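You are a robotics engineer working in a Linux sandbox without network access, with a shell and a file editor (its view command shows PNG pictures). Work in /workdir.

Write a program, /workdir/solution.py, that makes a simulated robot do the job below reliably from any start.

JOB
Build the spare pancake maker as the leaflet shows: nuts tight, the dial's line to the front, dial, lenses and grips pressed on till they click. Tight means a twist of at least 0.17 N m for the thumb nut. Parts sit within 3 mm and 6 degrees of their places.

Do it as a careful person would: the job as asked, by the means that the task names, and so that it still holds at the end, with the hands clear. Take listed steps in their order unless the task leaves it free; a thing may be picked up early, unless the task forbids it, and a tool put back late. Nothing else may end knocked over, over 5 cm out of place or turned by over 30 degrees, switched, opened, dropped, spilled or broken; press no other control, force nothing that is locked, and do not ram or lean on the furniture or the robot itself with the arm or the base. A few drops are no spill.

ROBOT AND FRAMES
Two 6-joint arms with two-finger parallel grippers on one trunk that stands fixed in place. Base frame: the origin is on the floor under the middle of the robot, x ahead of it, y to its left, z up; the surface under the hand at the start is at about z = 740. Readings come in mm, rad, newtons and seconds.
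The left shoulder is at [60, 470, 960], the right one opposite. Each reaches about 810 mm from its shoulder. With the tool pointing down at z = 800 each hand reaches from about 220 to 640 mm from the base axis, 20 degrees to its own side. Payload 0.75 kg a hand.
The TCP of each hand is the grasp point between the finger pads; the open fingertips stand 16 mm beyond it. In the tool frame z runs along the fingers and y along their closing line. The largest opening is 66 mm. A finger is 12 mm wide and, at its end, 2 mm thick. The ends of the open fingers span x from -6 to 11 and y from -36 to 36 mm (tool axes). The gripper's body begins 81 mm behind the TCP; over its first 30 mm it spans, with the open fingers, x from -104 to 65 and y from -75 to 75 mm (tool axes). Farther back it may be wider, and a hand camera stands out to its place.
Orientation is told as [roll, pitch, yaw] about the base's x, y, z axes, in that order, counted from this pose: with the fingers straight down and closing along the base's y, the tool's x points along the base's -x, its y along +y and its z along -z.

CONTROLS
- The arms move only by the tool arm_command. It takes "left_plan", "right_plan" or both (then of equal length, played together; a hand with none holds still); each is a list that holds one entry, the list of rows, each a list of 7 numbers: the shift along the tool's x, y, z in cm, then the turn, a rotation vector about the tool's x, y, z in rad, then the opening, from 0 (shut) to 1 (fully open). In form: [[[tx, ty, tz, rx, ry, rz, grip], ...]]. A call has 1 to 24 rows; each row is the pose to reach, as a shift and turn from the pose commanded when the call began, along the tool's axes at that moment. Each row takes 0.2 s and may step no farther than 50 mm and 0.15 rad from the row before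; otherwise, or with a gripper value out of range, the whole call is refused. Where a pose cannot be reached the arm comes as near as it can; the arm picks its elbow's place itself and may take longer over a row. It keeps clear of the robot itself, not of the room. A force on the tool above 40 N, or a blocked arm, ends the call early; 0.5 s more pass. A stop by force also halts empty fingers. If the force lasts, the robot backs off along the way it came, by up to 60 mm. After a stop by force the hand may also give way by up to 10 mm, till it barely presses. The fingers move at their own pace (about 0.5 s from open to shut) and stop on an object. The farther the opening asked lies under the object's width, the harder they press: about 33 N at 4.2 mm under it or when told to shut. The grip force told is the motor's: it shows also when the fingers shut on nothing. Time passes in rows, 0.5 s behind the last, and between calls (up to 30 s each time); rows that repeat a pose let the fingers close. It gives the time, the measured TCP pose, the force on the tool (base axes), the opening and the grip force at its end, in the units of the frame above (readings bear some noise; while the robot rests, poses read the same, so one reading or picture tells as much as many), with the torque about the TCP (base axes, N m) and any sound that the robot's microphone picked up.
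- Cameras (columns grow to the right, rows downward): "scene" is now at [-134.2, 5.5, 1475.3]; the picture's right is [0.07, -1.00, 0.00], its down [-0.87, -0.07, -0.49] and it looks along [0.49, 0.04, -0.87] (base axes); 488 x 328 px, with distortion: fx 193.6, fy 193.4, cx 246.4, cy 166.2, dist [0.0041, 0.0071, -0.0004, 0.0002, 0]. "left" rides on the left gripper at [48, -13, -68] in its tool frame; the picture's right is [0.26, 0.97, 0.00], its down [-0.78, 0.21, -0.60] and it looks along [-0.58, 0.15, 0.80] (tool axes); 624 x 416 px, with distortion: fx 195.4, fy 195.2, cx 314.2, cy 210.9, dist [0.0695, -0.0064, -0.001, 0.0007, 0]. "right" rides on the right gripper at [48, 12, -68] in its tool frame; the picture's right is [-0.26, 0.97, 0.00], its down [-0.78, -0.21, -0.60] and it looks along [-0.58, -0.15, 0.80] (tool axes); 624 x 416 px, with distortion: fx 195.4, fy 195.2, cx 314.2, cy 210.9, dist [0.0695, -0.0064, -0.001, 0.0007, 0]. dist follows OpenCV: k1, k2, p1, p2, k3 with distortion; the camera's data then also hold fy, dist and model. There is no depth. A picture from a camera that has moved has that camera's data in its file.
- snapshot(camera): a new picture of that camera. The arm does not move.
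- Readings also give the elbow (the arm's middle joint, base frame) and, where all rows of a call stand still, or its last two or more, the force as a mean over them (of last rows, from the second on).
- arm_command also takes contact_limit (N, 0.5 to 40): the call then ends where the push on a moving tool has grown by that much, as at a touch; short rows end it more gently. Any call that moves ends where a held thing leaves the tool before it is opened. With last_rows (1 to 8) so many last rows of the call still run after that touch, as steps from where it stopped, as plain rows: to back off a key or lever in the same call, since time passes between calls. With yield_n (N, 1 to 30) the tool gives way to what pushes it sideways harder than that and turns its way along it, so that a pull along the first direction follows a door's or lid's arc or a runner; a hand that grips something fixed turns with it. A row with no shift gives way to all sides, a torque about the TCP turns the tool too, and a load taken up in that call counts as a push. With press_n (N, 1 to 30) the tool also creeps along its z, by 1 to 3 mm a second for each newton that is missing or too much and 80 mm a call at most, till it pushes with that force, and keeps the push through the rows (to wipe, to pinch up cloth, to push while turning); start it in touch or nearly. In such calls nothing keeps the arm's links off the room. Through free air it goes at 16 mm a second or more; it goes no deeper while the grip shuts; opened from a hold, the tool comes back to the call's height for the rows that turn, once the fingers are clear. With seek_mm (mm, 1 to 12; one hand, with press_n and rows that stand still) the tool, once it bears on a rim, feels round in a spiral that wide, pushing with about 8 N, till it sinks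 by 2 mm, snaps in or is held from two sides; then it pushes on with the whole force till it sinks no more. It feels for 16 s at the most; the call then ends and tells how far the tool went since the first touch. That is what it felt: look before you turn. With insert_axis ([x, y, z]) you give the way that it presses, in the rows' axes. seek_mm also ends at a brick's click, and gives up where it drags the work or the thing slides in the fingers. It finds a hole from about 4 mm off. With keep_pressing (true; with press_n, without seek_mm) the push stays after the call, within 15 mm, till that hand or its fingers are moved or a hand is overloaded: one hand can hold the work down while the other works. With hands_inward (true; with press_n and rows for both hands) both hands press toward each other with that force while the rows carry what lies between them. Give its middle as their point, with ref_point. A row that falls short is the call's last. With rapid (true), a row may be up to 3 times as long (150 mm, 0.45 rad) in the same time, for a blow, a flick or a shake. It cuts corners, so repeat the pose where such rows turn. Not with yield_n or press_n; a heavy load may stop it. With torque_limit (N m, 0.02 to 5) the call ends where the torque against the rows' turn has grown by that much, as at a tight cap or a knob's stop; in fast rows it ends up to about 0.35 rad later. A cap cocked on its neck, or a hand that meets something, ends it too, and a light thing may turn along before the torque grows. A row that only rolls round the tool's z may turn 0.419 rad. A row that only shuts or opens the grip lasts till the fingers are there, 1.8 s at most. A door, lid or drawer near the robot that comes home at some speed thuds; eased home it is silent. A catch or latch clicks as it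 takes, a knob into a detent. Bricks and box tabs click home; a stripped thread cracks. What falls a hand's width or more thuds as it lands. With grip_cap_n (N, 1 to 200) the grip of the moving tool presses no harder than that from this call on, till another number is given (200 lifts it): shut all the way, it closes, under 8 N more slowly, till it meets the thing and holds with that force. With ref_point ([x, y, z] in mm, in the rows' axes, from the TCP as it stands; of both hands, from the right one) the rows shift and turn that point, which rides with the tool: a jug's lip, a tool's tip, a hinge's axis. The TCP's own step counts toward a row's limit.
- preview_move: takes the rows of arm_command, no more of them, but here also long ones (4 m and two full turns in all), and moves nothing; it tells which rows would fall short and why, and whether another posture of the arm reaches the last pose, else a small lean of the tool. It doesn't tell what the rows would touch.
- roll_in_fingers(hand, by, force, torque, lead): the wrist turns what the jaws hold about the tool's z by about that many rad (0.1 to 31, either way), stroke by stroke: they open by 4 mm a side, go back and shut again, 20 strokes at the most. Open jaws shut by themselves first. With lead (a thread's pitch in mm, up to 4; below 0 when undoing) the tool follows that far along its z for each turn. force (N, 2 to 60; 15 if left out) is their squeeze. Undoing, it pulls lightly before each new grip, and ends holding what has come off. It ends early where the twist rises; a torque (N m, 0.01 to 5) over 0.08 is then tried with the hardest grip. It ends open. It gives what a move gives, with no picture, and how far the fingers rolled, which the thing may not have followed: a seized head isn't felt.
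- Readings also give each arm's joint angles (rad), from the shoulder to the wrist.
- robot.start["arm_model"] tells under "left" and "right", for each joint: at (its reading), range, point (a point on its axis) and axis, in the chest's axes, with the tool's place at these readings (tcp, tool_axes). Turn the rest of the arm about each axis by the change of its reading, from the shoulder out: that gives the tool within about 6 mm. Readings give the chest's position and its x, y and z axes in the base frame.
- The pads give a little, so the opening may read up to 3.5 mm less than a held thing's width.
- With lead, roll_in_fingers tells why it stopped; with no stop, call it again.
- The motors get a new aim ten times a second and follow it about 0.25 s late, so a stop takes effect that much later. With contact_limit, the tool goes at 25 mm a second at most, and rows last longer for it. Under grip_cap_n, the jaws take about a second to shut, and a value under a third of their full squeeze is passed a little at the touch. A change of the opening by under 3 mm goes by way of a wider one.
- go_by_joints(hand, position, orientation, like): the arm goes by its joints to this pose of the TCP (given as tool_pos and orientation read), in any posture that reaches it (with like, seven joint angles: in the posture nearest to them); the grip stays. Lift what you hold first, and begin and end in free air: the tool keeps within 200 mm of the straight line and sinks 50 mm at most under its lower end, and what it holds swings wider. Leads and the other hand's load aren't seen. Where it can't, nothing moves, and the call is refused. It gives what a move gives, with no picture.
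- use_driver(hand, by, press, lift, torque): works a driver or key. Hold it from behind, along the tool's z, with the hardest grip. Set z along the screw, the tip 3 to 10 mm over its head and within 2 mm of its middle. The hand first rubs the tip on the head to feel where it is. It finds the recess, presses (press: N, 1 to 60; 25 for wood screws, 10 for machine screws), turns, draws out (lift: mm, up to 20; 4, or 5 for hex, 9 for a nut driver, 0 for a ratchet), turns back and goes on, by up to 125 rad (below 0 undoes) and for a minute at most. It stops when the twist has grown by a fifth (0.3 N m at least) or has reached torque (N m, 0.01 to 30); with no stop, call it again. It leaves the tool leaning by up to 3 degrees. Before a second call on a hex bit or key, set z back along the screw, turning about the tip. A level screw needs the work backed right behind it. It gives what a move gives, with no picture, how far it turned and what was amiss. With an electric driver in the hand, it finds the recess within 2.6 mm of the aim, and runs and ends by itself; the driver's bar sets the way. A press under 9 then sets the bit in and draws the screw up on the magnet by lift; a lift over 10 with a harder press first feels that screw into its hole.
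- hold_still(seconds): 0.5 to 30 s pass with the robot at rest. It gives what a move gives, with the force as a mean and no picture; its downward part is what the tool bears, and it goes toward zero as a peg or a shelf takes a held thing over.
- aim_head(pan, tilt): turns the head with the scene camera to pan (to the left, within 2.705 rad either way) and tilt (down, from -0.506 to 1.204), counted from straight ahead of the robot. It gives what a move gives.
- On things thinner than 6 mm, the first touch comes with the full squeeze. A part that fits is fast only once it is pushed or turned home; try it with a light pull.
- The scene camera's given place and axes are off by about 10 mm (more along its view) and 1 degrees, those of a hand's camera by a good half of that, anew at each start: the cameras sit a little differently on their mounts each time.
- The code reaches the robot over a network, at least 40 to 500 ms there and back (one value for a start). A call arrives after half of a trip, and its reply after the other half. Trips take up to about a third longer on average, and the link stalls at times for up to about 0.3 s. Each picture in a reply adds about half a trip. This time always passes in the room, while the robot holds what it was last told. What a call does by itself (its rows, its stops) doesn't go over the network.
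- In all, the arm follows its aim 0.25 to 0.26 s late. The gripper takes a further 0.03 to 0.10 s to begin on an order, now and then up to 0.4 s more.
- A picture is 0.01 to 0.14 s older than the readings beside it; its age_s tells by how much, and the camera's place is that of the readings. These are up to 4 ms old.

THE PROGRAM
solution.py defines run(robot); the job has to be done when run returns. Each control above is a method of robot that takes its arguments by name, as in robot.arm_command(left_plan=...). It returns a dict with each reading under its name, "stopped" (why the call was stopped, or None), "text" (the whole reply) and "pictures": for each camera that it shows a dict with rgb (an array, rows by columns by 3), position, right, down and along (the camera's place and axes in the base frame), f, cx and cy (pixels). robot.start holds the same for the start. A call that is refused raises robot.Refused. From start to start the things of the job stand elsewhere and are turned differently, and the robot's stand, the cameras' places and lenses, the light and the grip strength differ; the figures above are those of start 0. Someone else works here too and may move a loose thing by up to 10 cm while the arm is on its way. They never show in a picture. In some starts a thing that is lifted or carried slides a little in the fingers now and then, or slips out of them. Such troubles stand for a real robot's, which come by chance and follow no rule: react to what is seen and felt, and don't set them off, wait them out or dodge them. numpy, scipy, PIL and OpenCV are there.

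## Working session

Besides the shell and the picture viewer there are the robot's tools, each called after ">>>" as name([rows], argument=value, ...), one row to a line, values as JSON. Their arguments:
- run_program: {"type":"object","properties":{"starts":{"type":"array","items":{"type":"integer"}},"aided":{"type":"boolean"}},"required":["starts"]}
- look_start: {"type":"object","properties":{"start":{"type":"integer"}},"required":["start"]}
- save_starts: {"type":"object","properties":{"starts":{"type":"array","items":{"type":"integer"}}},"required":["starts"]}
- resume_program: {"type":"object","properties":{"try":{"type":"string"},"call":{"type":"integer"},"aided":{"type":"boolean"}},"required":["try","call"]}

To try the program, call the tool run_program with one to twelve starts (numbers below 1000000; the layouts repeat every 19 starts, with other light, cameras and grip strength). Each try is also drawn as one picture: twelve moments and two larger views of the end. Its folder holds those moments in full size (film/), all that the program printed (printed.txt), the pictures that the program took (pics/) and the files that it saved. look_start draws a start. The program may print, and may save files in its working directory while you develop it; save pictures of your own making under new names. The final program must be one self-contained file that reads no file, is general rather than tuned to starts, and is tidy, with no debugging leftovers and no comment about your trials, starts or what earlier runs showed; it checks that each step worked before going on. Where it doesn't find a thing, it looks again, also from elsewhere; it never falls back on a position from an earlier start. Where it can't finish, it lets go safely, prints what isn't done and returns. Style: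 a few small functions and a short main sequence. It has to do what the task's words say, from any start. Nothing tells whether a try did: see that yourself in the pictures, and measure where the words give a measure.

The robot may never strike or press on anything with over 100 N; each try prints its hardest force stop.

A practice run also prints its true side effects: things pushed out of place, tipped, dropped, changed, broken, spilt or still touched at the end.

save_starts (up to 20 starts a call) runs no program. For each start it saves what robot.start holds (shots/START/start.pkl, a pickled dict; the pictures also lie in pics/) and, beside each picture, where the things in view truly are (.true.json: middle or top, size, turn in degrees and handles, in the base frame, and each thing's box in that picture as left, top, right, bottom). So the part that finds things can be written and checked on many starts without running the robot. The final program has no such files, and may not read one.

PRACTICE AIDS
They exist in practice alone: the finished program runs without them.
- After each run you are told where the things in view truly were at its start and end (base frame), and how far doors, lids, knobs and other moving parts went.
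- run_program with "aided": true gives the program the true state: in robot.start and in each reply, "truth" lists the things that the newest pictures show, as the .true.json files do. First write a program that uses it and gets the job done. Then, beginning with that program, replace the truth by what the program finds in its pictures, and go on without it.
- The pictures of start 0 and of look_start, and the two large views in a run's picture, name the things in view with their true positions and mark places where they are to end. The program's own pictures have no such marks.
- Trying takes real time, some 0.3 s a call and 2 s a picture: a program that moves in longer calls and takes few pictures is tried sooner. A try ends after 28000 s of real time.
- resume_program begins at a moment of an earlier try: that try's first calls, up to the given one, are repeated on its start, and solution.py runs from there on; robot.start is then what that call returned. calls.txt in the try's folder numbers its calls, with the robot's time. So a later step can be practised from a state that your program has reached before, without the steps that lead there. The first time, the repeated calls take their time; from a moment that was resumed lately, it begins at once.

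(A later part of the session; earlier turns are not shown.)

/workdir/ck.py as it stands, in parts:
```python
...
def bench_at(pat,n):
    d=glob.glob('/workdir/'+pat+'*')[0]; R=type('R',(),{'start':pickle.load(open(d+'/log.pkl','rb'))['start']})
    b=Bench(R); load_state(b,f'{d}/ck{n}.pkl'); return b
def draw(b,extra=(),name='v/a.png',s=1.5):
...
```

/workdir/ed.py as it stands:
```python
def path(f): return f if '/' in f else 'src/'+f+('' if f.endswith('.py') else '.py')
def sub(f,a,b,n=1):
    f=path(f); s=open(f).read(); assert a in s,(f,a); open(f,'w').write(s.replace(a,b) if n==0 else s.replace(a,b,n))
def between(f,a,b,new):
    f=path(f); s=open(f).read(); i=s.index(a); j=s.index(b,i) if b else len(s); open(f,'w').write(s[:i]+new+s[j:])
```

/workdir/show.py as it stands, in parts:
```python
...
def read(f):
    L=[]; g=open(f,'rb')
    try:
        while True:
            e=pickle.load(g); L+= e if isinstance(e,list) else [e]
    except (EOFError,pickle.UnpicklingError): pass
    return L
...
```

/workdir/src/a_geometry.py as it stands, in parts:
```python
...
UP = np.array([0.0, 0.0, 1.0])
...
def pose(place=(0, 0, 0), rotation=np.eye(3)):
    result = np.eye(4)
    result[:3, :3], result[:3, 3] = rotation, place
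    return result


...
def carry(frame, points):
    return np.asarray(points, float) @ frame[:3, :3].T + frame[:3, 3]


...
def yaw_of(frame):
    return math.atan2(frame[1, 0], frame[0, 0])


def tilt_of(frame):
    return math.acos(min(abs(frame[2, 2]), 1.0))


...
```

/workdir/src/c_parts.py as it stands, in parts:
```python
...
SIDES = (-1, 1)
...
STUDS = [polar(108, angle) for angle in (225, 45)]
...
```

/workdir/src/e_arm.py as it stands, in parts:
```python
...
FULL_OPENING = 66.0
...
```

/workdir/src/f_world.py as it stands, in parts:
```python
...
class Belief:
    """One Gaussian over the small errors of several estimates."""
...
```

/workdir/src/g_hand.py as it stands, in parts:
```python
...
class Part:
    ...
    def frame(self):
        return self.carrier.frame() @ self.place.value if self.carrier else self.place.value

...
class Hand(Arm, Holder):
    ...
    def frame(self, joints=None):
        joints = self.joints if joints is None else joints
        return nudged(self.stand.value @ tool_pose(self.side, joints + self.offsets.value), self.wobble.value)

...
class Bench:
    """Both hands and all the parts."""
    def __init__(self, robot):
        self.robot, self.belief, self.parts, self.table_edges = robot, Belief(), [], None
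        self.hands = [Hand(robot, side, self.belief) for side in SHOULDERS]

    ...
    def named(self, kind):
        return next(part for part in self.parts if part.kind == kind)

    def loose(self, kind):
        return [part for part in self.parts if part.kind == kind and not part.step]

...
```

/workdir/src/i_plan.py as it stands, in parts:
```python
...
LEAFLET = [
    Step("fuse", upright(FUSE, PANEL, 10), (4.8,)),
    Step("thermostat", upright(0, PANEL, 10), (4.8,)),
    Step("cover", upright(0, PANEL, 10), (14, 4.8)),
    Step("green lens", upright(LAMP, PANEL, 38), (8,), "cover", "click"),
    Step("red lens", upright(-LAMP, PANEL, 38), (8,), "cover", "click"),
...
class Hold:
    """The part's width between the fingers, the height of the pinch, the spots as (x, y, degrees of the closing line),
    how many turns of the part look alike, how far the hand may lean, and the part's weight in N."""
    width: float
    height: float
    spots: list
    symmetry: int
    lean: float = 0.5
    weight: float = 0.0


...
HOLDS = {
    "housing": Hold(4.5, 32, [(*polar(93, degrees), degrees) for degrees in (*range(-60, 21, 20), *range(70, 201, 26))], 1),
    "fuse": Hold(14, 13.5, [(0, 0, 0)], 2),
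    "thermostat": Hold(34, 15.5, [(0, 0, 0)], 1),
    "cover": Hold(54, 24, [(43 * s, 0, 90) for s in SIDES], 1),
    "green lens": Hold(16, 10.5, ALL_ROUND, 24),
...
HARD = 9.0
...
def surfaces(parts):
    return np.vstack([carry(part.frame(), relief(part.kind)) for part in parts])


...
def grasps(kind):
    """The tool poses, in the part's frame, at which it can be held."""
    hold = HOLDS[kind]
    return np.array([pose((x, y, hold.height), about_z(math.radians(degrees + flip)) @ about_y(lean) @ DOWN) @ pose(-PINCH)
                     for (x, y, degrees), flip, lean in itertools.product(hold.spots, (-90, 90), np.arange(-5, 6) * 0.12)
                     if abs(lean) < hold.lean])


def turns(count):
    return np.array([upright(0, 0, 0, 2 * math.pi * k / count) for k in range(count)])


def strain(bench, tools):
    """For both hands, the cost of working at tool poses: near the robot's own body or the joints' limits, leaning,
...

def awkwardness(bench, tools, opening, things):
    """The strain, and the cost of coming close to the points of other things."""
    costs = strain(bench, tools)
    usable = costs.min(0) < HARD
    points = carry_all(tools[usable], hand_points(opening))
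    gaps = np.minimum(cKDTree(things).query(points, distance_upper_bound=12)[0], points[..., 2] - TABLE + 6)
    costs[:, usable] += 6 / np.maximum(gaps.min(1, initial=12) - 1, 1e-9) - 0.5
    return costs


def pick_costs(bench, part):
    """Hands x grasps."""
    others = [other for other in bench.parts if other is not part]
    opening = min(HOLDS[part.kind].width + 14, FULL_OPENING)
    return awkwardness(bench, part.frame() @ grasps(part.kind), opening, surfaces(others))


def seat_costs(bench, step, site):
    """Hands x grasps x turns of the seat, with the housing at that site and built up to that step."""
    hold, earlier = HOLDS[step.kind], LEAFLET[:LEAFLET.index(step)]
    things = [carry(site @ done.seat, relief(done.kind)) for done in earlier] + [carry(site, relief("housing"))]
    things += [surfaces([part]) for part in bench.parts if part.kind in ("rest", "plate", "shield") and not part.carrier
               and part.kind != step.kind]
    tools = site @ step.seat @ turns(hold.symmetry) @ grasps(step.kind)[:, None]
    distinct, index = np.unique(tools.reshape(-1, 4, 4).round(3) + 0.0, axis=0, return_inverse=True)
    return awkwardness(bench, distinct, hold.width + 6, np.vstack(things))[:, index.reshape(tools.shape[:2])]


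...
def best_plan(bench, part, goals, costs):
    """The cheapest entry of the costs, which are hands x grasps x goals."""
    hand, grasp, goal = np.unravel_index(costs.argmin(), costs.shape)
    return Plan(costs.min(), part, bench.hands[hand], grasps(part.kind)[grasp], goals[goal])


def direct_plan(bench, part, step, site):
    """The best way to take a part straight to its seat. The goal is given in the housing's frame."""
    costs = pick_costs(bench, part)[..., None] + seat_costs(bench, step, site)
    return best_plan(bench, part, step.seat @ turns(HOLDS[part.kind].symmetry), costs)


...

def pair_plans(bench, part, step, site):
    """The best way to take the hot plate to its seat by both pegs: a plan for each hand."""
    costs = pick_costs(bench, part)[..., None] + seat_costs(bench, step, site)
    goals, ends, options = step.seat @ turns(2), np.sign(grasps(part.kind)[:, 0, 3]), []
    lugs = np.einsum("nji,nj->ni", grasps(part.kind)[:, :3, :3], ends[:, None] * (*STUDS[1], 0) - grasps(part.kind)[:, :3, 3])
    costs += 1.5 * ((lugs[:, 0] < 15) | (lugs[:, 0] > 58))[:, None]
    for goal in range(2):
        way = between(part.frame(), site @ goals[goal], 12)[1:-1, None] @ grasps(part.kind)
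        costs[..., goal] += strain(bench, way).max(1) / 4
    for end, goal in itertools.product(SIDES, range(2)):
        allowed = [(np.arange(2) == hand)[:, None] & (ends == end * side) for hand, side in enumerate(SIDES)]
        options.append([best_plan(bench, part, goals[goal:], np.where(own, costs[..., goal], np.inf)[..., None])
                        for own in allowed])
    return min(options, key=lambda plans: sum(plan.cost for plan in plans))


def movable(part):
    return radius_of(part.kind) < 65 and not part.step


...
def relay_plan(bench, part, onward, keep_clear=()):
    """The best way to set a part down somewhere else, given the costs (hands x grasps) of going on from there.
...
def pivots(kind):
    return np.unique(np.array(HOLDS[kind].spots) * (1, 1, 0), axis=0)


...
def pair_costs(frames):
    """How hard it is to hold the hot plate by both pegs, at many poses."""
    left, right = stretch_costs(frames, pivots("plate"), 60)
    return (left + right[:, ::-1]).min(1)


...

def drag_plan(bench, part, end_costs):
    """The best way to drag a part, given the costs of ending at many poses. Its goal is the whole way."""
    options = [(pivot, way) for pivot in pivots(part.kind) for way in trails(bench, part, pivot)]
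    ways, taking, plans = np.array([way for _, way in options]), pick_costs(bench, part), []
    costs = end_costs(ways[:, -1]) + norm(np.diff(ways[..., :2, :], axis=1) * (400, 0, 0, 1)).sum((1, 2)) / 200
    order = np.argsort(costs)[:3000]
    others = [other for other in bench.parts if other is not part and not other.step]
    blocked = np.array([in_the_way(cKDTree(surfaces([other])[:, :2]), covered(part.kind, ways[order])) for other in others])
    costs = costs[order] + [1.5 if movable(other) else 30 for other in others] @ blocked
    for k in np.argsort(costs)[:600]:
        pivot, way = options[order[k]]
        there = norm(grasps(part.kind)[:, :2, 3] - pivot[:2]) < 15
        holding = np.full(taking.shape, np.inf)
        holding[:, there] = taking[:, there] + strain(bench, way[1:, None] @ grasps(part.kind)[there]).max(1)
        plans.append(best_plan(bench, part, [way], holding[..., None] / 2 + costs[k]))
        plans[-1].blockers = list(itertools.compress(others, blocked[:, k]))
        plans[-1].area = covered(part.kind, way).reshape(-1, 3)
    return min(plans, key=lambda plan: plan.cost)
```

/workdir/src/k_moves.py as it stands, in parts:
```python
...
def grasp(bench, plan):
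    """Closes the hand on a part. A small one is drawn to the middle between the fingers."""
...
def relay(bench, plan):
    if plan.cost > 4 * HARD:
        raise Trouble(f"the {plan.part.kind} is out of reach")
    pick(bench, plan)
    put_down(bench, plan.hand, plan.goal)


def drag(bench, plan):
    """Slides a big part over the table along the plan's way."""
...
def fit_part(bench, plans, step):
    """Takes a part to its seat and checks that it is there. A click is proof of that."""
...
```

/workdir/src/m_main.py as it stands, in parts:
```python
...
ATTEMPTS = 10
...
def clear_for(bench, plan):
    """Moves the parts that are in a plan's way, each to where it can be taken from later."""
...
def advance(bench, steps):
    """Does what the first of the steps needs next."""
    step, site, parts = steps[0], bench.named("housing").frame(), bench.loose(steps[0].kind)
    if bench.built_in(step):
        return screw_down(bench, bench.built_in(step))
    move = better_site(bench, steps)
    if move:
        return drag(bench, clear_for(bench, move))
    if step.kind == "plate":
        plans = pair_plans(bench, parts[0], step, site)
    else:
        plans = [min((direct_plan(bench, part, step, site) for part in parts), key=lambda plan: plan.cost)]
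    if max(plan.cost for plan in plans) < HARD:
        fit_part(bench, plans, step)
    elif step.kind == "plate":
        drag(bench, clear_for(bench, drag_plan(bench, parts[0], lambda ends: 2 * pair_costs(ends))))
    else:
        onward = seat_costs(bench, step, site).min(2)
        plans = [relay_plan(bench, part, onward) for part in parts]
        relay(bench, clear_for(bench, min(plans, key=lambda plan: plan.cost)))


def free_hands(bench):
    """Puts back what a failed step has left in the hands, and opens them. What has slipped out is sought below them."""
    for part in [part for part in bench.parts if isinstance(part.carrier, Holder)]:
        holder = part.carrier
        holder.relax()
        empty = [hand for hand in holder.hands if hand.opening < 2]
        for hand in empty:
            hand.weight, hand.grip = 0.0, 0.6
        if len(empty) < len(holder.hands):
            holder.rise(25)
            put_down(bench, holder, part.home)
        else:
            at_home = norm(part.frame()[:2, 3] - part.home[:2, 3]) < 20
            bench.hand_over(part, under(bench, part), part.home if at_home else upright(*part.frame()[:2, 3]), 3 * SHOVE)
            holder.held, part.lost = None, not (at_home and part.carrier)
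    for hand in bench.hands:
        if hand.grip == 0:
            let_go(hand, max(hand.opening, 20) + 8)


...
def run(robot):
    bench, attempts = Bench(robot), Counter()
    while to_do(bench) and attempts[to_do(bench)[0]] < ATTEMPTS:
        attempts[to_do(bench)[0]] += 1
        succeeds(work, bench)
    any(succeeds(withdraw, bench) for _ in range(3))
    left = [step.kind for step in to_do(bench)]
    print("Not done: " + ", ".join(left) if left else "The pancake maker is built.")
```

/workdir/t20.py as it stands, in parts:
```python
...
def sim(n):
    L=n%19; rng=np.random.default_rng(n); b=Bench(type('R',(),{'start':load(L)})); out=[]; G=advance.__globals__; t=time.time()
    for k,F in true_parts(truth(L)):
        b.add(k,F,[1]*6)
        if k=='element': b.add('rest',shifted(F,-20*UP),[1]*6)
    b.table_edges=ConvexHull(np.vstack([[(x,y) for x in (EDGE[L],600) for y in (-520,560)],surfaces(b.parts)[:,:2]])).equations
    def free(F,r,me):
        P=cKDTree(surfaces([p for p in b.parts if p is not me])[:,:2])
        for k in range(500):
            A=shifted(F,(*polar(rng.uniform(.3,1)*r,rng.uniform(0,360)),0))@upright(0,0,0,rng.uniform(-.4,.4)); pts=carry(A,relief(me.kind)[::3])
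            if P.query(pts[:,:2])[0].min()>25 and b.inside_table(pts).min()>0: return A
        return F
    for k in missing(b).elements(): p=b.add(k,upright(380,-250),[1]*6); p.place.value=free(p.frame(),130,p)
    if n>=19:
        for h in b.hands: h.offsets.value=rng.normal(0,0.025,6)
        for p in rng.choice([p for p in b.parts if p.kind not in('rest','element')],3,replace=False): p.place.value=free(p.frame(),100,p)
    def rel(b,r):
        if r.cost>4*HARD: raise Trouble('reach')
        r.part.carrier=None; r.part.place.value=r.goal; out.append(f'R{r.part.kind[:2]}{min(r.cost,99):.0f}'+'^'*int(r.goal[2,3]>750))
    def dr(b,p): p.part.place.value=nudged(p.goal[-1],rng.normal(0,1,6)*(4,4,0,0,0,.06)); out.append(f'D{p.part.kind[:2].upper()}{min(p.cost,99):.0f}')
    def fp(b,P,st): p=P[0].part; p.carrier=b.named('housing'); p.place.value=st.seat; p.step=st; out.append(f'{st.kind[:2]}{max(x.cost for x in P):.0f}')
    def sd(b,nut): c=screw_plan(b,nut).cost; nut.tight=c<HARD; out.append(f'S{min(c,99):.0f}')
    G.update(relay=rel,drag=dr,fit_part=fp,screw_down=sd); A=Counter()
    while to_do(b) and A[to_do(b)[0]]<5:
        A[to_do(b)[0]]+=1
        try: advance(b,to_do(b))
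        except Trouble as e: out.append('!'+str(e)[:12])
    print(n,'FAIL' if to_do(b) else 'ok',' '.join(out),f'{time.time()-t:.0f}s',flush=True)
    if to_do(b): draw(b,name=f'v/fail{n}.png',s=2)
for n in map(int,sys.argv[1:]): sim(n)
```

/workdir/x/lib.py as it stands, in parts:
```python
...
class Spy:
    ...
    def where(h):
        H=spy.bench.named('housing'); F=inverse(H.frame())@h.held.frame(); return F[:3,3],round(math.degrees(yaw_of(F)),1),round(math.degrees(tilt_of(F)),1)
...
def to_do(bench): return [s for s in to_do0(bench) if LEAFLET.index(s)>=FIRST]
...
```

```bash
cd /workdir; f=$(ls -d mock/m_start3_slip-fuse_move-cover_slide-dial); grep -E "^\S+ \S+ \S+ (==|####|!!!!|FINAL|dragged)" $f/trace.txt | tail -32 | cut -c1-200; grep -c SLID $f/trace.txt; grep -E "roll 0.02|NUT|FINAL screw" mock/m_start12_FIRST*slip-nut/trace.txt | tail -8 | cut -c1-150
```

```text
[348 p96 583s] #### CALL 348 step 11 plate
[348 p96 583s] == relay ('nut', 'right', 3.7, ([ 315.5, -124.3, 740. ]), '->', ([ 515., -425., 740.]), 'lean', 0)
[368 p101 615s] == relay ('grip', 'right', 3.3, ([ 389.6, -199.7, 740. ]), '->', ([ 440., -425., 740.]), 'lean', 0)
[384 p106 639s] == drag ('plate', 'right', 11.8, ([ 538.3, -275.9, 740. ]), '->', ([ 373.3, -184.5, 740. ]), 'lean', 0)
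[403 p109 675s] dragged [ 373.6 -184.9 740. ] -34.69074365255945 [ 373.3 -184.5 740. ] 14.324611126287277 -34.676658804854924
[403 p109 675s] #### CALL 403 step 11 plate
[403 p109 675s] == drag ('plate', 'right', 6.2, ([ 373.6, -184.9, 740. ]), '->', ([ 373.2, -184.6, 740. ]), 'lean', 0)
[422 p112 701s] dragged [ 373.1 -185.8 740. ] -34.72309405399607 [ 373.2 -184.6 740. ] -34.69074365255945 -34.723957835550394
[422 p112 701s] #### CALL 422 step 11 plate
[422 p112 701s] == drag ('plate', 'right', 6.2, ([ 373.1, -185.8, 740. ]), '->', ([ 372.8, -185.2, 740. ]), 'lean', 0)
[441 p115 727s] dragged [ 372.7 -184.2 740. ] -35.0907127651687 [ 372.8 -185.2 740. ] -34.723094053996064 -35.06595155782131
[441 p115 727s] #### CALL 441 step 11 plate
[441 p115 727s] == drag ('plate', 'right', 6.2, ([ 372.7, -184.2, 740. ]), '->', ([ 365.2, -194.7, 740. ]), 'lean', 0)
[460 p118 757s] dragged [ 365.3 -194.4 740. ] -48.47673458476476 [ 365.2 -194.7 740. ] -35.0907127651687 -48.74688083589025
[460 p118 757s] #### CALL 460 step 11 plate
[460 p118 757s] == drag ('plate', 'right', 5.5, ([ 365.3, -194.4, 740. ]), '->', ([ 365.2, -194.7, 740. ]), 'lean', 0)
[479 p121 783s] dragged [ 364.8 -195. 740. ] -48.789322861129136 [ 365.2 -194.7 740. ] -48.47673458476476 -48.76171009509603
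[479 p121 783s] #### CALL 479 step 11 plate
[479 p121 783s] == drag ('plate', 'right', 5.5, ([ 364.8, -195. , 740. ]), '->', ([ 365., -195., 740.]), 'lean', 0)
[498 p124 809s] dragged [ 365.9 -195.3 740. ] -48.58157854211925 [ 365. -195. 740.] -48.789322861129136 -48.58140561394183
[498 p124 809s] #### CALL 498 step 11 plate
[498 p124 809s] == drag ('plate', 'right', 5.5, ([ 365.9, -195.3, 740. ]), '->', ([ 365.2, -194.7, 740. ]), 'lean', 0)
[517 p127 835s] dragged [ 365.4 -194.7 740. ] -48.73024574935751 [ 365.2 -194.7 740. ] -48.581578542119246 -48.748256226951696
[517 p127 835s] #### CALL 517 step 11 plate
[517 p127 835s] == drag ('plate', 'right', 5.5, ([ 365.4, -194.7, 740. ]), '->', ([ 365.3, -194.7, 740. ]), 'lean', 0)
[536 p130 861s] dragged [ 366.4 -195. 740. ] -48.809300951319955 [ 365.3 -194.7 740. ] -48.73024574935751 -48.81393684036439
[536 p130 861s] #### CALL 536 step 11 plate
[536 p130 861s] == drag ('plate', 'right', 5.5, ([ 366.4, -195. , 740. ]), '->', ([ 365.6, -194.4, 740. ]), 'lean', 0)
[555 p133 887s] dragged [ 365.8 -194.4 740. ] -49.06455907417667 [ 365.6 -194.4 740. ] -48.809300951319955 -49.014526296253194
[555 p133 887s] #### CALL 555 step 11 plate
[555 p133 887s] == drag ('plate', 'right', 5.4, ([ 365.8, -194.4, 740. ]), '->', ([ 365.7, -194.3, 740. ]), 'lean', 0)
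[574 p136 913s] dragged [ 366. -195.2 740. ] -49.062338297489966 [ 365.7 -194.3 740. ] -49.06455907417667 -49.083645631909114
2
[501 p124 857s] NUT False (([76.4, 76.4, 52.1]), -149, 0) est [76.4 76.4 52.1] housing (([406.7, 27.2, 740. ]), -122) -121.4
[509 p125 872s] NUT False (([76.4, 76.4, 51.2]), -121, 0) est [76.4 76.4 51.1] housing (([406.7, 27.2, 740. ]), -122) -121.4
[518 p126 888s] NUT False (([76.4, 76.4, 50.2]), -94, 0) est [76.4 76.4 50.2] housing (([406.7, 27.2, 740. ]), -122) -121.4
[526 p127 903s] NUT False (([76.4, 76.4, 49.3]), -66, 0) est [76.4 76.4 49.3] housing (([406.7, 27.2, 740. ]), -122) -121.4
[535 p128 919s] NUT False (([76.4, 76.4, 48.4]), -38, 0) est [76.4 76.4 48.4] housing (([406.7, 27.2, 740. ]), -122) -121.4
[548 p129 954s] NUT False (([76.4, 76.4, 47.5]), -10, 0) est [76.4 76.4 47.5] housing (([406.7, 27.2, 740. ]), -122) -121.4
[554 p129 970s] roll 0.02 q6=0.26 twist=0.70 defl=-0.00 23 {}
[559 p130 975s] FINAL screw True (([76.4, 76.4, 47. ]), 168, 0) est [76.4 76.4 47. ] housing (([406.7, 27.2, 740. ]), -122) -121.4
```

```bash
cd /workdir; export OMP_NUM_THREADS=1; cat ck.py | cut -c1-260; ls mock/m_start3_slip-fuse_move-cover_slide-dial/ | tr '\n' ' '; grep -E "^\S+ \S+ \S+ (==|!!!!|dragged)" mock/m_start3_slip-fuse_move-cover_slide-dial/trace.txt | sed -n 12,24p | cut -c1-160
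```

```text
import glob,pickle,sys,os
exec(compile(''.join(open(f).read() for f in sorted(glob.glob('/workdir/src/[a-y]_*.py'))+['/workdir/x/lib.py']),'sol','exec'))
def bench_at(pat,n):
    d=glob.glob('/workdir/'+pat+'*')[0]; R=type('R',(),{'start':pickle.load(open(d+'/log.pkl','rb'))['start']})
    b=Bench(R); load_state(b,f'{d}/ck{n}.pkl'); return b
def draw(b,extra=(),name='v/a.png',s=1.5):
    im=np.full((int(620/s),int(1250/s),3),255,np.uint8); P=lambda p:np.c_[(650-p[:,1])/s,(780-p[:,0])/s].astype(int)
    G=FLOOR.reshape(-1,3); q=P(G[b.inside_table(G)>0]); im[q[:,1].clip(0,len(im)-1),q[:,0].clip(0,im.shape[1]-1)]=(255,230,220)
    for p in b.parts:
        q=P(surfaces([p])); im[q[:,1].clip(0,len(im)-1),q[:,0].clip(0,im.shape[1]-1)]=(90,90,90); cv2.putText(im,p.kind[:4],tuple(map(int,P(p.frame()[None,:3,3])[0])),0,.4,(0,0,255))
    for pts,c in extra:
        for x in P(np.array(pts)): cv2.circle(im,tuple(map(int,x)),2,c,-1)
    for S in SHOULDERS.values(): cv2.circle(im,tuple(map(int,P(S[None])[0])),int(590/s),(0,160,0))
    if name: cv2.imwrite(name,im)
    return im
ck113.pkl ck131.pkl ck151.pkl ck171.pkl ck194.pkl ck219.pkl ck277.pkl ck30.pkl ck300.pkl ck322.pkl ck348.pkl ck403.pkl ck422.pkl ck44.pkl ck441.pkl ck460.pkl ck479.pkl ck498.pkl ck517.pkl ck536.pkl ck555.pkl ck64.pkl ck84.pkl ck90.pkl log.pkl trace.txt [194 p57 323s] == fit_part ('insulator', 'right', 4.1, ([ 320.9, -196. , 740. ]), '->', ([ 0. , 45. , 12.7]), 'lean', 14)
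[219 p63 368s] == relay ('nut', 'left', 3.2, ([287.9, 111.4, 739.8]), '->', ([415., 275., 740.]), 'lean', 0)
[237 p68 398s] == relay ('nut', 'right', 3.4, ([319.4, 34.9, 740.2]), '->', ([ 315., -125., 740.]), 'lean', 0)
[256 p73 429s] == drag ('housing', 'left', 15.9, ([455.5, 44.7, 740.1]), '->', ([380.3, 53.2, 740. ]), 'lean', 0)
[277 p76 467s] dragged [380. 53.3 740. ] -150.24680120258932 [380.3 53.2 740. ] -177.62387358713733 -150.23871218590583
[277 p76 467s] == fit_part ('insulator', 'right', 6.0, ([ 342.1, -259.9, 740. ]), '->', ([-39. , -22.5, 12.7]), 'lean', 28)
[300 p82 506s] == fit_part ('insulator', 'right', 3.5, ([393.3, -98.7, 740. ]), '->', ([ 39. , -22.5, 12.7]), 'lean', 7)
[322 p88 543s] == fit_part ('element', 'left', 2.8, ([505.5, 539.2, 760.1]), '->', ([ 0. , 0. , 30.6]), 'lean', 0)
[348 p96 583s] == relay ('nut', 'right', 3.7, ([ 315.5, -124.3, 740. ]), '->', ([ 515., -425., 740.]), 'lean', 0)
[368 p101 615s] == relay ('grip', 'right', 3.3, ([ 389.6, -199.7, 740. ]), '->', ([ 440., -425., 740.]), 'lean', 0)
[384 p106 639s] == drag ('plate', 'right', 11.8, ([ 538.3, -275.9, 740. ]), '->', ([ 373.3, -184.5, 740. ]), 'lean', 0)
[403 p109 675s] dragged [ 373.6 -184.9 740. ] -34.69074365255945 [ 373.3 -184.5 740. ] 14.324611126287277 -34.676658804854924
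[403 p109 675s] == drag ('plate', 'right', 6.2, ([ 373.6, -184.9, 740. ]), '->', ([ 373.2, -184.6, 740. ]), 'lean', 0)
```

```bash
cd /workdir; export OMP_NUM_THREADS=1; cat > t53.py <<'E'
from ck import *
for n in (403,555):
    b=bench_at('mock/m_start3_slip-fuse_move-cover_slide-dial',n); pl=b.named('plate'); H=b.named('housing').frame(); st=LEAFLET[11]
    print(H[:3,3],math.degrees(yaw_of(H)),pl.frame()[:3,3],math.degrees(yaw_of(pl.frame())),carry(pl.frame(),pivots('plate')),pair_costs(np.array([pl.frame(),H])),[h.offsets.value*57 for h in b.hands])
    P=pair_plans(b,pl,st,H); pc=pick_costs(b,pl); sc=seat_costs(b,st,H); ends=np.sign(grasps('plate')[:,0,3])
    for p in P: print(p.cost,p.hand.side,p.grasp[:3,3],math.degrees(tilt_of(p.grasp)),yaw_of(p.goal))
    for h in (0,1):
        for e in (-1,1): print(h,e,'pick',pc[h,ends==e].min().round(1),'seat',sc[h,ends==e].min(0).round(1),'both',(pc[h,ends==e,None]+sc[h,ends==e]).min(0).round(1))
draw(b)
E
python t53.py
```

```text
[379.7  53.4 740. ] -150.24552549007186 [ 373.6 -184.9  740. ] -34.69074365255945 [[ 280.3 -120.3  740. ]
 [ 466.8 -249.4  740. ]] [2.8 0.1] [array([-0.4, -0.6, -0.4, -2.9, -0.3, -1.1]), array([ 5.1,  0.4, -0.6, -0.5, -0.9, -1.4])]
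26.79270468500626 left [-116.9    0.    26.4] 20.626480624709647 0.0
2.0307631009479334 right [113.4   0.   27. ] 0.0 0.0
0 -1 pick 2.6 seat [0.8 0.7] both [21.9  4.4]
0 1 pick 120000000.4 seat [0.7 0.8] both [1.2e+08 1.2e+08]
1 -1 pick 0.7 seat [60000003.         0.6] both [60000005.6        1.3]
1 1 pick 0.6 seat [       0.6 60000003. ] both [       1.3 60000005.8]
[379.7  53.4 740. ] -150.24929186715002 [ 365.8 -194.4  740. ] -49.06455907417667 [[ 291.5 -108.7  740. ]
 [ 440.1 -280.   740. ]] [2.4 0.1] [array([-0.4, -0.6, -0.4, -2.9, -0.3, -1.1]), array([ 5.1,  0.4, -0.6, -0.5, -0.9, -1.4])]
14.512734681000335 left [-115.7    0.6   26.7] 13.750987083139744 0.0
1.6294007334883445 right [113.4   0.   27. ] 0.0 0.0
0 -1 pick 2.3 seat [0.8 0.7] both [12.5  4. ]
0 1 pick 120000000.4 seat [0.7 0.8] both [1.2e+08 1.2e+08]
1 -1 pick 0.7 seat [60000003.         0.6] both [60000005.7        1.3]
1 1 pick 0.6 seat [       0.6 60000003. ] both [       1.3 60000005.7]
```

View /workdir/v/a.png

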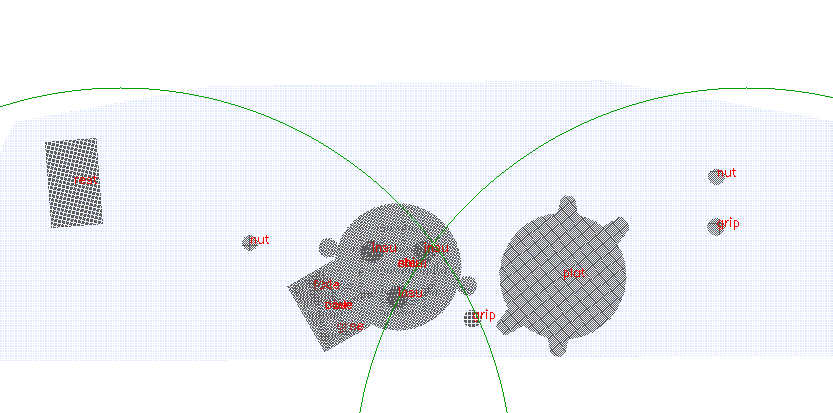

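```bash
cd /workdir; export OMP_NUM_THREADS=1; cat > p4.py <<'E'
from ed import *
between('i_plan','def pair_plans(bench, part, step, site):','def movable(','''def pair_plans(bench, part, step, start, costs):
    """The best way to carry the hot plate by both pegs from a pose to its seat, given the costs at both ends
    (hands x grasps x turns of the seat): a plan for each hand. Each camera should have a lug in view."""
    holds, goals, options = grasps(part.kind), step.seat @ turns(2), []
    ends = np.sign(holds[:, 0, 3])
    lugs = (holds[:, :3, 0] * (ends[:, None] * (*STUDS[1], 0) - holds[:, :3, 3])).sum(1)
    costs = costs + 1.5 * ((lugs < 15) | (lugs > 58))[:, None]
    for goal in range(2):
        useful = costs[..., goal].min(0) < 4 * HARD
        way = pose(50 * UP) @ between(start, bench.named("housing").frame() @ goals[goal], 10)[1:-1, None] @ holds[useful]
        costs[:, useful, goal] += strain(bench, way).max(1) / 4
    for end, goal in itertools.product(SIDES, range(2)):
        allowed = [(np.arange(2) == hand)[:, None] & (ends == end * side) for hand, side in enumerate(SIDES)]
        options.append([best_plan(bench, part, goals[goal:], np.where(own, costs[..., goal], np.inf)[..., None])
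                        for own in allowed])
    return min(options, key=lambda plans: sum(plan.cost for plan in plans))


''')
sub('i_plan','''def drag_plan(bench, part, end_costs):
    """The best way to drag a part, given the costs of ending at many poses. Its goal is the whole way."""''','''def drag_plan(bench, part, end_costs, closer_cost=lambda end: 0):
    """The best way to drag a part, given rough costs of ending at many poses and a closer one for a single pose.
    The plan's goal is the whole way."""''')
sub('i_plan','holding[..., None] / 2 + costs[k]))','holding[..., None] / 2 + costs[k] + closer_cost(way[-1])))')
open('src/i_plan.py','a').write('''

def plate_drag_plan(bench, plate, step, onward):
    """The best way to drag the hot plate to where both hands can take it to its seat."""
    def carrying(start):
        costs = strain(bench, start @ grasps(plate.kind))[..., None] + onward
        return min(max(plan.cost for plan in pair_plans(bench, plate, step, start, costs)), 2 * HARD) ** 2 / 4
    return drag_plan(bench, plate, pair_costs, carrying)
''')
between('m_main','''    if step.kind == "plate":
        plans = pair_plans''','def free_hands','''    onward = seat_costs(bench, step, bench.named("housing").frame())
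    if step.kind == "plate":
        plans = pair_plans(bench, parts[0], step, parts[0].frame(), pick_costs(bench, parts[0])[..., None] + onward)
    else:
        plans = [min((direct_plan(bench, part, step, onward) for part in parts), key=lambda plan: plan.cost)]
    if max(plan.cost for plan in plans) < HARD + 2 * max(bench.attempts[step] - 3, 0):
        fit_part(bench, plans, step)
    elif step.kind == "plate":
        drag(bench, clear_for(bench, plate_drag_plan(bench, parts[0], step, onward)))
    else:
        plans = [relay_plan(bench, part, onward.min(2)) for part in parts]
        relay(bench, clear_for(bench, min(plans, key=lambda plan: plan.cost)))


''')
sub('m_main','''    step, site, parts = steps[0], bench.named("housing").frame(), bench.loose(steps[0].kind)
''','''    step, parts = steps[0], bench.loose(steps[0].kind)
''')
sub('m_main','''    """Does what the first of the steps needs next."""''','''    """Does what the first of the steps needs next. After some attempts, a more awkward way will do."""''')
sub('i_plan','''def direct_plan(bench, part, step, site):
    """The best way to take a part straight to its seat. The goal is given in the housing's frame."""
    costs = pick_costs(bench, part)[..., None] + seat_costs(bench, step, site)
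    return best_plan(bench, part, step.seat @ turns(HOLDS[part.kind].symmetry), costs)''','''def direct_plan(bench, part, step, onward):
    """The best way to take a part straight to its seat, given the costs there. The goal is in the housing's frame."""
    return best_plan(bench, part, step.seat @ turns(HOLDS[part.kind].symmetry), pick_costs(bench, part)[..., None] + onward)''')
sub('m_main','''    bench, attempts = Bench(robot), Counter()
    while to_do(bench) and attempts[to_do(bench)[0]] < ATTEMPTS:
        attempts[to_do(bench)[0]] += 1
''','''    bench = Bench(robot)
    while to_do(bench) and bench.attempts[to_do(bench)[0]] < ATTEMPTS:
        bench.attempts[to_do(bench)[0]] += 1
''')
sub('g_hand','''        self.robot, self.belief, self.parts, self.table_edges = robot, Belief(), [], None
''','''        self.robot, self.belief, self.parts, self.table_edges, self.attempts = robot, Belief(), [], None, Counter()
''')
sub('./t20.py','A=Counter()','A=b.attempts')
sub('./t20.py','A[to_do(b)[0]]<5','A[to_do(b)[0]]<7')
E
python p4.py; cat > t53.py <<'E'
from ck import *
import time
for n in (348,403,555):
    b=bench_at('mock/m_start3_slip-fuse_move-cover_slide-dial',n); pl=b.named('plate'); H=b.named('housing').frame(); st=LEAFLET[11]
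    on=seat_costs(b,st,H); t=time.time(); p=plate_drag_plan(b,pl,st,on); E=p.goal[-1]
    print(p.cost,E[:3,3],math.degrees(yaw_of(E)),[x.kind for x in p.blockers],[x.cost for x in pair_plans(b,pl,st,E,strain(b,E@grasps('plate'))[...,None]+on)],time.time()-t)
E
python t53.py
```

```text
22.662383331402687 [ 344.4 -210.7  740. ] 102.43719068593934 ['grip', 'nut', 'grip'] [np.float64(5.986978601023843), np.float64(1.5893147360533055)] 5.349426746368408
16.935111960830216 [ 338.4 -226.6  740. ] -89.20633752944416 [] [np.float64(6.305931413372434), np.float64(1.7250440328317307)] 5.225816011428833
16.302124052874888 [ 339.  -226.6  740. ] -89.51810301760007 [] [np.float64(6.316348667291231), np.float64(1.7345595755531713)] 5.225223779678345
```

```bash
cd /workdir; export OMP_NUM_THREADS=1; (timeout 575 python t20.py 0 1 2 3 4 5 6 7 8 9 34 82 65 > /tmp/a.txt 2>&1 &) ; timeout 575 python t20.py 10 11 12 13 14 15 16 17 18 68 83 20 21 > /tmp/b.txt 2>&1; sleep 3; cat /tmp/a.txt /tmp/b.txt | sed 's/fu[0-9] th[0-9] co[0-9]//' | cut -c1-200
```

```text
0 ok Rth5 Rgr5 Rnu5 DHO16  gr3 re2 di2 sh2 in4 in4 in4 el3 DPL22 pl9 nu2 S1 nu1 S1 Rgr3^ gr1 gr1 16s
1 ok  gr5 re3 di3 Rnu3 Rgr4 Rnu3 DHO19 sh3 in2 in4 in6 el3 Rnu3 Rgr4 DPL21 pl6 nu1 S1 nu1 S1 gr2 gr1 17s
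2 ok  gr4 re3 di2 Rnu3 DHO22 sh3 in4 in5 in2 el3 Rgr11 Rnu3 Rgr3 DPL61 DPL15 pl6 nu1 S1 nu1 S1 Rgr4^ gr1 gr1 29s
3 ok  gr3 re3 di2 sh3 in4 in8 in6 el3 Rnu3 Rnu3 DHO7 Rgr5 Rnu4 Rgr4 DPL10 pl3 nu1 S1 nu1 S1 gr2 gr2 16s
4 ok  gr3 re3 di3 Rnu4 DHO21 sh2 in2 in5 in2 el3 Rnu3 DHO7 DPL15 pl6 nu1 S1 nu1 S1 Rgr4 gr2 gr2 21s
5 ok  Rre4 Rgr4 Rnu3 Rnu3 DHO28 gr2 re2 di2 sh2 in3 in5 in3 el5 DPL19 pl6 nu1 S1 nu1 S1 gr9 gr1 20s
6 ok  gr6 re3 di3 Rnu3 Rnu3 DHO15 sh6 in4 in5 in5 el3 Rgr9 Rnu3 Rgr4 DPL16 pl5 nu1 S1 nu1 S1 gr7 gr1 16s
7 ok  gr5 re4 di3 Rnu3 Rnu3 DHO19 sh3 in3 in5 in7 el3 DHO4 Rnu4 Rgr4 DPL16 pl5 nu1 S1 nu1 S1 gr3 gr1 17s
8 ok Rfu10 fu6 Rth9 th6 Rre7 Rgr9 Rco12 co4 Rin5 Rdi4 Rnu4 Rgr3 DHO14 gr6 re4 di2 sh2 in2 in4 Rnu4 Rin8 in2 el3 Rnu3 Rnu5 DPL10 pl3 nu1 S1 nu2 S1 gr1 gr8 24s
9 ok  gr4 re3 di2 Rnu3 Rnu4 DHO15 sh2 in5 Rin7 in5 in7 el4 Rnu3 DPL13 pl5 nu1 S1 nu1 S1 gr5 gr2 20s
34 ok  gr3 re3 di2 DHO12 sh2 in5 Rin6 in4 Rin6 in4 el3 Rgr8 Rnu4 Rgr5 DPL29 DPL10 pl6 nu1 S1 nu1 S1 gr1 gr4 18s
82 ok  gr6 re3 di4 Rnu3 Rnu3 DHO28 sh7 in5 in7 in5 el3 Rgr6 DPL15 pl6 nu1 S1 nu1 S1 gr6 gr1 15s
10 ok  gr3 re3 di2 sh4 Rnu3 DHO15 in3 in4 in6 el3 Rgr3 Rgr3 DPL22 Rnu3 DHO4 pl7 nu1 S1 nu2 S1 gr1 gr2 18s
11 ok Rth5 Rfu6 Rre5 Rgr6 Rnu5 DHO21  gr3 re3 di2 sh4 in2 in7 Rin4 in2 el5 Rnu3 DPL10 pl3 nu1 S1 nu2 S1 gr2 Rgr4 gr1 17s
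12 ok  gr3 re3 di2 sh3 Rin4 Rnu3 DHO12 in2 in5 in7 el3 Rgr9 DPL7 pl2 nu1 S1 nu2 S1 gr4 gr2 13s
13 ok  gr4 re3 di3 Rnu4 DHO22 sh2 in3 in5 in3 el3 DHO6 Rgr4 Rgr3 DPL19 pl7 nu1 S1 nu1 S1 gr2 gr2 20s
14 ok Rth5 Rgr4 Rnu4 Rnu3 DHO34  gr3 re2 di2 sh4 in2 in4 in2 el4 Rnu3 DHO8 DPL24 DHO7 pl8 nu1 S1 nu1 S1 Rgr4^ gr1 gr2 23s
15 ok  gr4 re3 di2 Rnu3 DHO15 sh2 in5 Rin6 in4 Rin6 in4 el3 Rgr7 Rnu4 DPL13 pl4 nu1 S1 nu1 S1 gr1 gr3 21s
16 ok  Rin5 Rre4 Rgr5 DHO15 gr3 re3 di2 sh3 in2 in8 Rnu5 Rin8 in2 el4 Rnu12 Rgr6 Rgr5 DPL13 pl4 nu1 S1 nu3 S1 gr1 gr3 15s
17 ok  gr3 re3 di2 Rnu4 DHO14 sh2 in3 Rin6 in4 Rin6 in4 el3 Rgr8 Rnu4 DPL13 pl4 nu1 S1 nu2 S1 gr1 gr3 19s
18 ok  gr5 re4 di3 Rnu4 DHO14 sh3 in3 Rin5 in3 in5 el3 Rgr3 Rnu4 Rgr3 DPL14 pl2 nu2 S1 nu1 S1 gr1 gr2 20s
68 ok Rth7 Rin5 Rin6 Rre5 Rgr5 Rnu4 Rnu6 DHO46  gr3 re3 di4 sh2 in2 in3 in4 el3 DHO8 Rgr4 DPL10 pl2 nu1 S1 nu1 S1 gr2 Rgr4 gr1 17s
83 FAIL  gr6 re3 di4 Rnu3 Rnu3 DHO19 sh3 in3 in5 !reach !reach !reach !reach !reach !reach !reach 14s
20 ok  gr5 re3 di3 Rnu3 Rgr4 DHO17 sh2 in3 in4 in6 el3 Rnu3 Rgr3 DPL15 pl6 nu1 S1 nu1 S1 gr2 gr1 16s
21 ok  gr4 re3 di2 Rnu3 DHO21 sh3 in3 in5 in2 el3 Rgr11 Rnu4 DPL35 DPL13 pl8 nu1 S1 nu1 S1 Rgr4^ gr1 gr2 27s
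```

```bash
cd /workdir; export OMP_NUM_THREADS=1; sleep 20; tail -1 /tmp/a.txt; python - <<'E'
from ed import *
sub('i_plan','drag_plan(bench, plate, pair_costs, carrying)','drag_plan(bench, plate, lambda ends: 2 * pair_costs(ends), carrying)')
E
python - <<'E'
import sys; sys.argv=['x']
exec(open('/workdir/t20.py').read().replace("if to_do(b): draw","globals()['B']=b\n    if to_do(b): draw"))
sim(83); b=B; st=to_do(b)[0]; p=b.loose(st.kind)[0]; print(p.frame()[:3,3],pick_costs(b,p).min(1),seat_costs(b,st,b.named('housing').frame()).min((1,2)),strain(b,p.frame()@grasps(p.kind)).min(1))
E
```

```text
65 FAIL !reach !reach !reach !reach !reach !reach !reach 18s
83 FAIL fu5 th5 co3 gr6 re3 di4 Rnu3 Rnu3 DHO19 sh3 in3 in5 !reach !reach !reach !reach !reach !reach !reach 14s
[ 654.  -135.7  740. ] [1.2e+08 6.0e+07] [1.4 1.8] [1.2e+08 6.0e+07]
```

View /workdir/v/fail83.png

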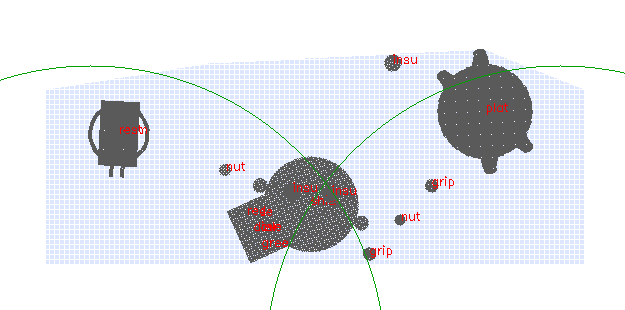

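```bash
cd /workdir; export OMP_NUM_THREADS=1; cat > p5.py <<'E'
from ed import *
between('i_plan','''                     for (x, y, degrees), flip, lean in itertools''','def turns(','''                     for (x, y, degrees), flip, lean in itertools.product(hold.spots, (-90, 90), np.arange(-7, 8) * 0.12)])


''')
sub('i_plan','''def awkwardness(bench, tools, opening, things):
    """The strain, and the cost of coming close to the points of other things."""
    costs = strain(bench, tools)
    usable = costs.min(0) < HARD
''','''def awkwardness(bench, tools, hold, spare, things):
    """The strain, and the cost of leaning too far and of coming close to the points of other things."""
    costs = strain(bench, tools)
    usable, opening = costs.min(0) < 2 * HARD, min(hold.width + spare, FULL_OPENING)
''')
sub('i_plan','''    costs[:, usable] += 6 / np.maximum(gaps.min(1, initial=12) - 1, 1e-9) - 0.5
    return costs
''','''    costs[:, usable] += 6 / np.maximum(gaps.min(1, initial=12) - 1, 1e-9) - 0.5
    return np.where(usable, costs + HARD * (-tools[:, 2, 2] < math.cos(hold.lean + 0.03)), np.inf)
''')
sub('i_plan','''    opening = min(HOLDS[part.kind].width + 14, FULL_OPENING)
    return awkwardness(bench, part.frame() @ grasps(part.kind), opening, surfaces(others))''','''    return awkwardness(bench, part.frame() @ grasps(part.kind), HOLDS[part.kind], 14, surfaces(others))''')
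sub('i_plan','awkwardness(bench, distinct, hold.width + 6, np.vstack(things))','awkwardness(bench, distinct, hold, 6, np.vstack(things))')
sub('i_plan','how far the hand may lean,','how far the hand may well lean,')
E
python p5.py; (timeout 575 python t20.py 0 1 2 3 4 5 6 7 8 9 65 > /tmp/a.txt 2>&1 &) ; timeout 575 python t20.py 10 11 12 13 14 15 16 17 18 83 21 > /tmp/b.txt 2>&1; sleep 10; cat /tmp/a.txt /tmp/b.txt | sed 's/fu[0-9] th[0-9] co[0-9]//' | cut -c1-200
```

```text
0 ok Rth5 Rgr5 Rnu5 DHO16  gr3 re2 di2 sh2 in4 in4 in4 el3 Rnu3 DPL27 pl9 nu2 S1 nu1 S1 Rgr3^ gr1 gr1 20s
1 ok  gr5 re3 di3 Rnu3 Rgr4 Rnu3 DHO19 sh3 in2 in4 in6 el3 Rnu3 Rgr4 DPL25 pl6 nu1 S1 nu1 S1 gr2 gr1 19s
Traceback (most recent call last):
  File "/workdir/t20.py", line 35, in <module>
    for n in map(int,sys.argv[1:]): sim(n)
                                    ~~~^^^
  File "/workdir/t20.py", line 31, in sim
    try: advance(b,to_do(b))
         ~~~~~~~^^^^^^^^^^^^
  File "sol", line 2021, in advance
  File "sol", line 1985, in clear_for
IndexError: list index out of range
10 ok  gr3 re3 di2 sh4 Rnu3 DHO15 in3 in4 in6 el3 Rgr3 Rgr3 DPL28 Rnu3 DHO4 pl7 nu1 S1 nu2 S1 gr1 gr2 21s
11 ok Rth5 Rfu6 Rre5 Rgr6 Rnu5 DHO21  gr3 re3 di2 sh4 in2 in7 Rin4 in2 el5 Rnu3 DPL11 pl3 nu1 S1 nu2 S1 gr2 Rgr4 gr1 20s
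12 ok  gr3 re3 di2 sh3 Rin4 Rnu3 DHO12 in2 in5 in7 el3 Rgr9 DPL7 pl2 nu1 S1 nu2 S1 gr4 gr2 13s
13 ok  gr4 re3 di3 Rnu4 DHO22 sh2 in3 in5 in3 el3 DHO6 Rgr4 Rgr3 DPL23 pl7 nu1 S1 nu1 S1 gr2 gr2 20s
14 ok Rth5 Rgr4 Rnu4 Rnu3 DHO34  gr3 re2 di2 sh4 in2 in4 in2 el4 Rnu3 DHO8 DPL30 DHO7 pl8 nu1 S1 nu1 S1 Rgr4^ gr1 gr2 25s
15 ok  gr4 re3 di2 Rnu3 DHO15 sh2 in5 Rin6 in4 Rin6 in4 el3 Rgr7 Rnu4 DPL14 pl4 nu1 S1 nu1 S1 gr1 gr3 20s
16 ok  Rin5 Rre4 Rgr5 DHO15 gr3 re3 di2 sh3 in2 in8 Rnu5 Rin8 in2 el4 Rnu12 Rgr6 Rgr5 DPL14 pl4 nu1 S1 nu3 S1 gr1 gr3 18s
17 ok  gr3 re3 di2 Rnu4 DHO14 sh2 in3 Rin6 in4 Rin6 in4 el3 Rgr8 Rnu4 DPL13 pl4 nu1 S1 nu2 S1 gr1 gr3 22s
18 ok  gr5 re4 di3 Rnu4 DHO14 sh3 in3 Rin5 in3 in5 el3 Rgr3 Rnu4 Rgr3 DPL15 pl2 nu2 S1 nu1 S1 gr1 gr2 21s
83 ok  gr6 re3 di4 Rnu3 Rnu3 DHO19 sh3 in3 in5 Rin19 in2 el3 DHO3 Rgr6 Rnu4 Rgr3 DPL20 pl6 nu1 S1 nu1 S1 gr1 gr1 18s
Traceback (most recent call last):
  File "/workdir/t20.py", line 35, in <module>
    for n in map(int,sys.argv[1:]): sim(n)
                                    ~~~^^^
  File "/workdir/t20.py", line 31, in sim
    try: advance(b,to_do(b))
         ~~~~~~~^^^^^^^^^^^^
  File "sol", line 2021, in advance
  File "sol", line 1985, in clear_for
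IndexError: list index out of range
```

```bash
cd /workdir; export OMP_NUM_THREADS=1; python - <<'E'
from ed import *
sub('i_plan','[1.5 if movable(other) else 30 for other in others]','[1.5 if movable(other) else 1e3 for other in others]')
E
grep -h "== fit_part ('plate" runs/024_*/trace.txt | sed -E "s/\(\[[^]]*\]\)//g" | cut -c1-150;  (timeout 575 python t20.py 2 3 4 5 6 > /tmp/a.txt 2>&1 &) ; timeout 575 python t20.py 7 8 9 65 21 > /tmp/b.txt 2>&1; sleep 10; cat /tmp/a.txt /tmp/b.txt | sed 's/fu[0-9] th[0-9] co[0-9]//' | cut -c1-200
```

```text
[635 p145 1288s] == fit_part ('plate', 'left', 2.3, , '->', , 'lean', 0) ('plate', 'right', 1.7, , '->', , 'lean', 0)
[571 p123 1217s] == fit_part ('plate', 'left', 3.9, , '->', , 'lean', 14) ('plate', 'right', 1.7, , '->', , 'lean', 0)
[563 p134 1028s] == fit_part ('plate', 'left', 4.9, , '->', , 'lean', 14) ('plate', 'right', 2.2, , '->', , 'lean', 0)
[463 p110 847s] == fit_part ('plate', 'left', 3.7, , '->', , 'lean', 14) ('plate', 'right', 4.1, , '->', , 'lean', 14)
[546 p138 1059s] == fit_part ('plate', 'left', 1.5, , '->', , 'lean', 0) ('plate', 'right', 7.0, , '->', , 'lean', 21)
[466 p106 946s] == fit_part ('plate', 'left', 3.3, , '->', , 'lean', 7) ('plate', 'right', 5.6, , '->', , 'lean', 14)
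[503 p114 1014s] == fit_part ('plate', 'left', 3.2, , '->', , 'lean', 7) ('plate', 'right', 5.1, , '->', , 'lean', 14)
[586 p141 1196s] == fit_part ('plate', 'left', 4.0, , '->', , 'lean', 14) ('plate', 'right', 6.2, , '->', , 'lean', 14)
2 ok  gr4 re3 di2 Rnu3 DHO22 sh3 in4 in5 in2 el3 Rgr11 Rnu3 Rgr3 DPL66 DPL19 pl6 nu1 S1 nu1 S1 Rgr4^ gr1 gr1 35s
3 ok  gr3 re3 di2 sh3 in4 in8 in6 el3 Rnu3 Rnu3 DHO7 Rgr5 Rnu4 Rgr4 DPL11 pl3 nu1 S1 nu1 S1 gr2 gr2 18s
4 ok  gr3 re3 di3 Rnu4 DHO21 sh2 in2 in5 in2 el3 Rnu3 DHO7 DPL18 pl7 nu1 S1 nu1 S1 Rgr4 gr2 gr2 20s
5 ok  Rre4 Rgr4 Rnu3 Rnu3 DHO28 gr2 re2 di2 sh2 in3 in5 in3 el5 DPL26 pl6 nu1 S1 nu1 S1 gr9 gr1 21s
6 ok  gr6 re3 di3 Rnu3 Rnu3 DHO15 sh6 in4 in5 in5 el3 Rgr9 Rnu3 Rgr4 DPL18 pl5 nu1 S1 nu1 S1 gr7 gr1 19s
7 ok  gr5 re4 di3 Rnu3 Rnu3 DHO19 sh3 in3 in5 in7 el3 DHO4 Rnu4 Rgr4 DPL19 pl5 nu1 S1 nu1 S1 gr3 gr1 20s
8 ok Rfu10 fu6 Rth9 th6 Rre7 Rgr9 Rco12 co4 Rin5 Rdi4 Rnu4 Rgr3 DHO14 gr6 re4 di2 sh2 in2 in4 Rnu4 Rin8 in2 el3 Rnu4 Rgr4 Rnu5 Rgr9 DPL11 pl2 nu1 S1 Rnu4 nu2 S1 gr2 gr7 30s
9 ok  gr4 re3 di2 Rnu3 Rnu4 DHO15 sh2 in5 Rin7 in5 in7 el4 Rgr8 Rnu3 DPL14 pl4 nu1 S1 nu1 S1 gr1 gr2 22s
65 FAIL !reach !reach !reach !reach !reach !reach !reach 19s
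21 ok  gr4 re3 di2 Rnu3 DHO21 sh3 in3 in5 in2 el3 Rgr11 Rnu4 DPL41 DPL17 pl8 nu1 S1 nu1 S1 Rgr4^ gr1 gr2 31s
```

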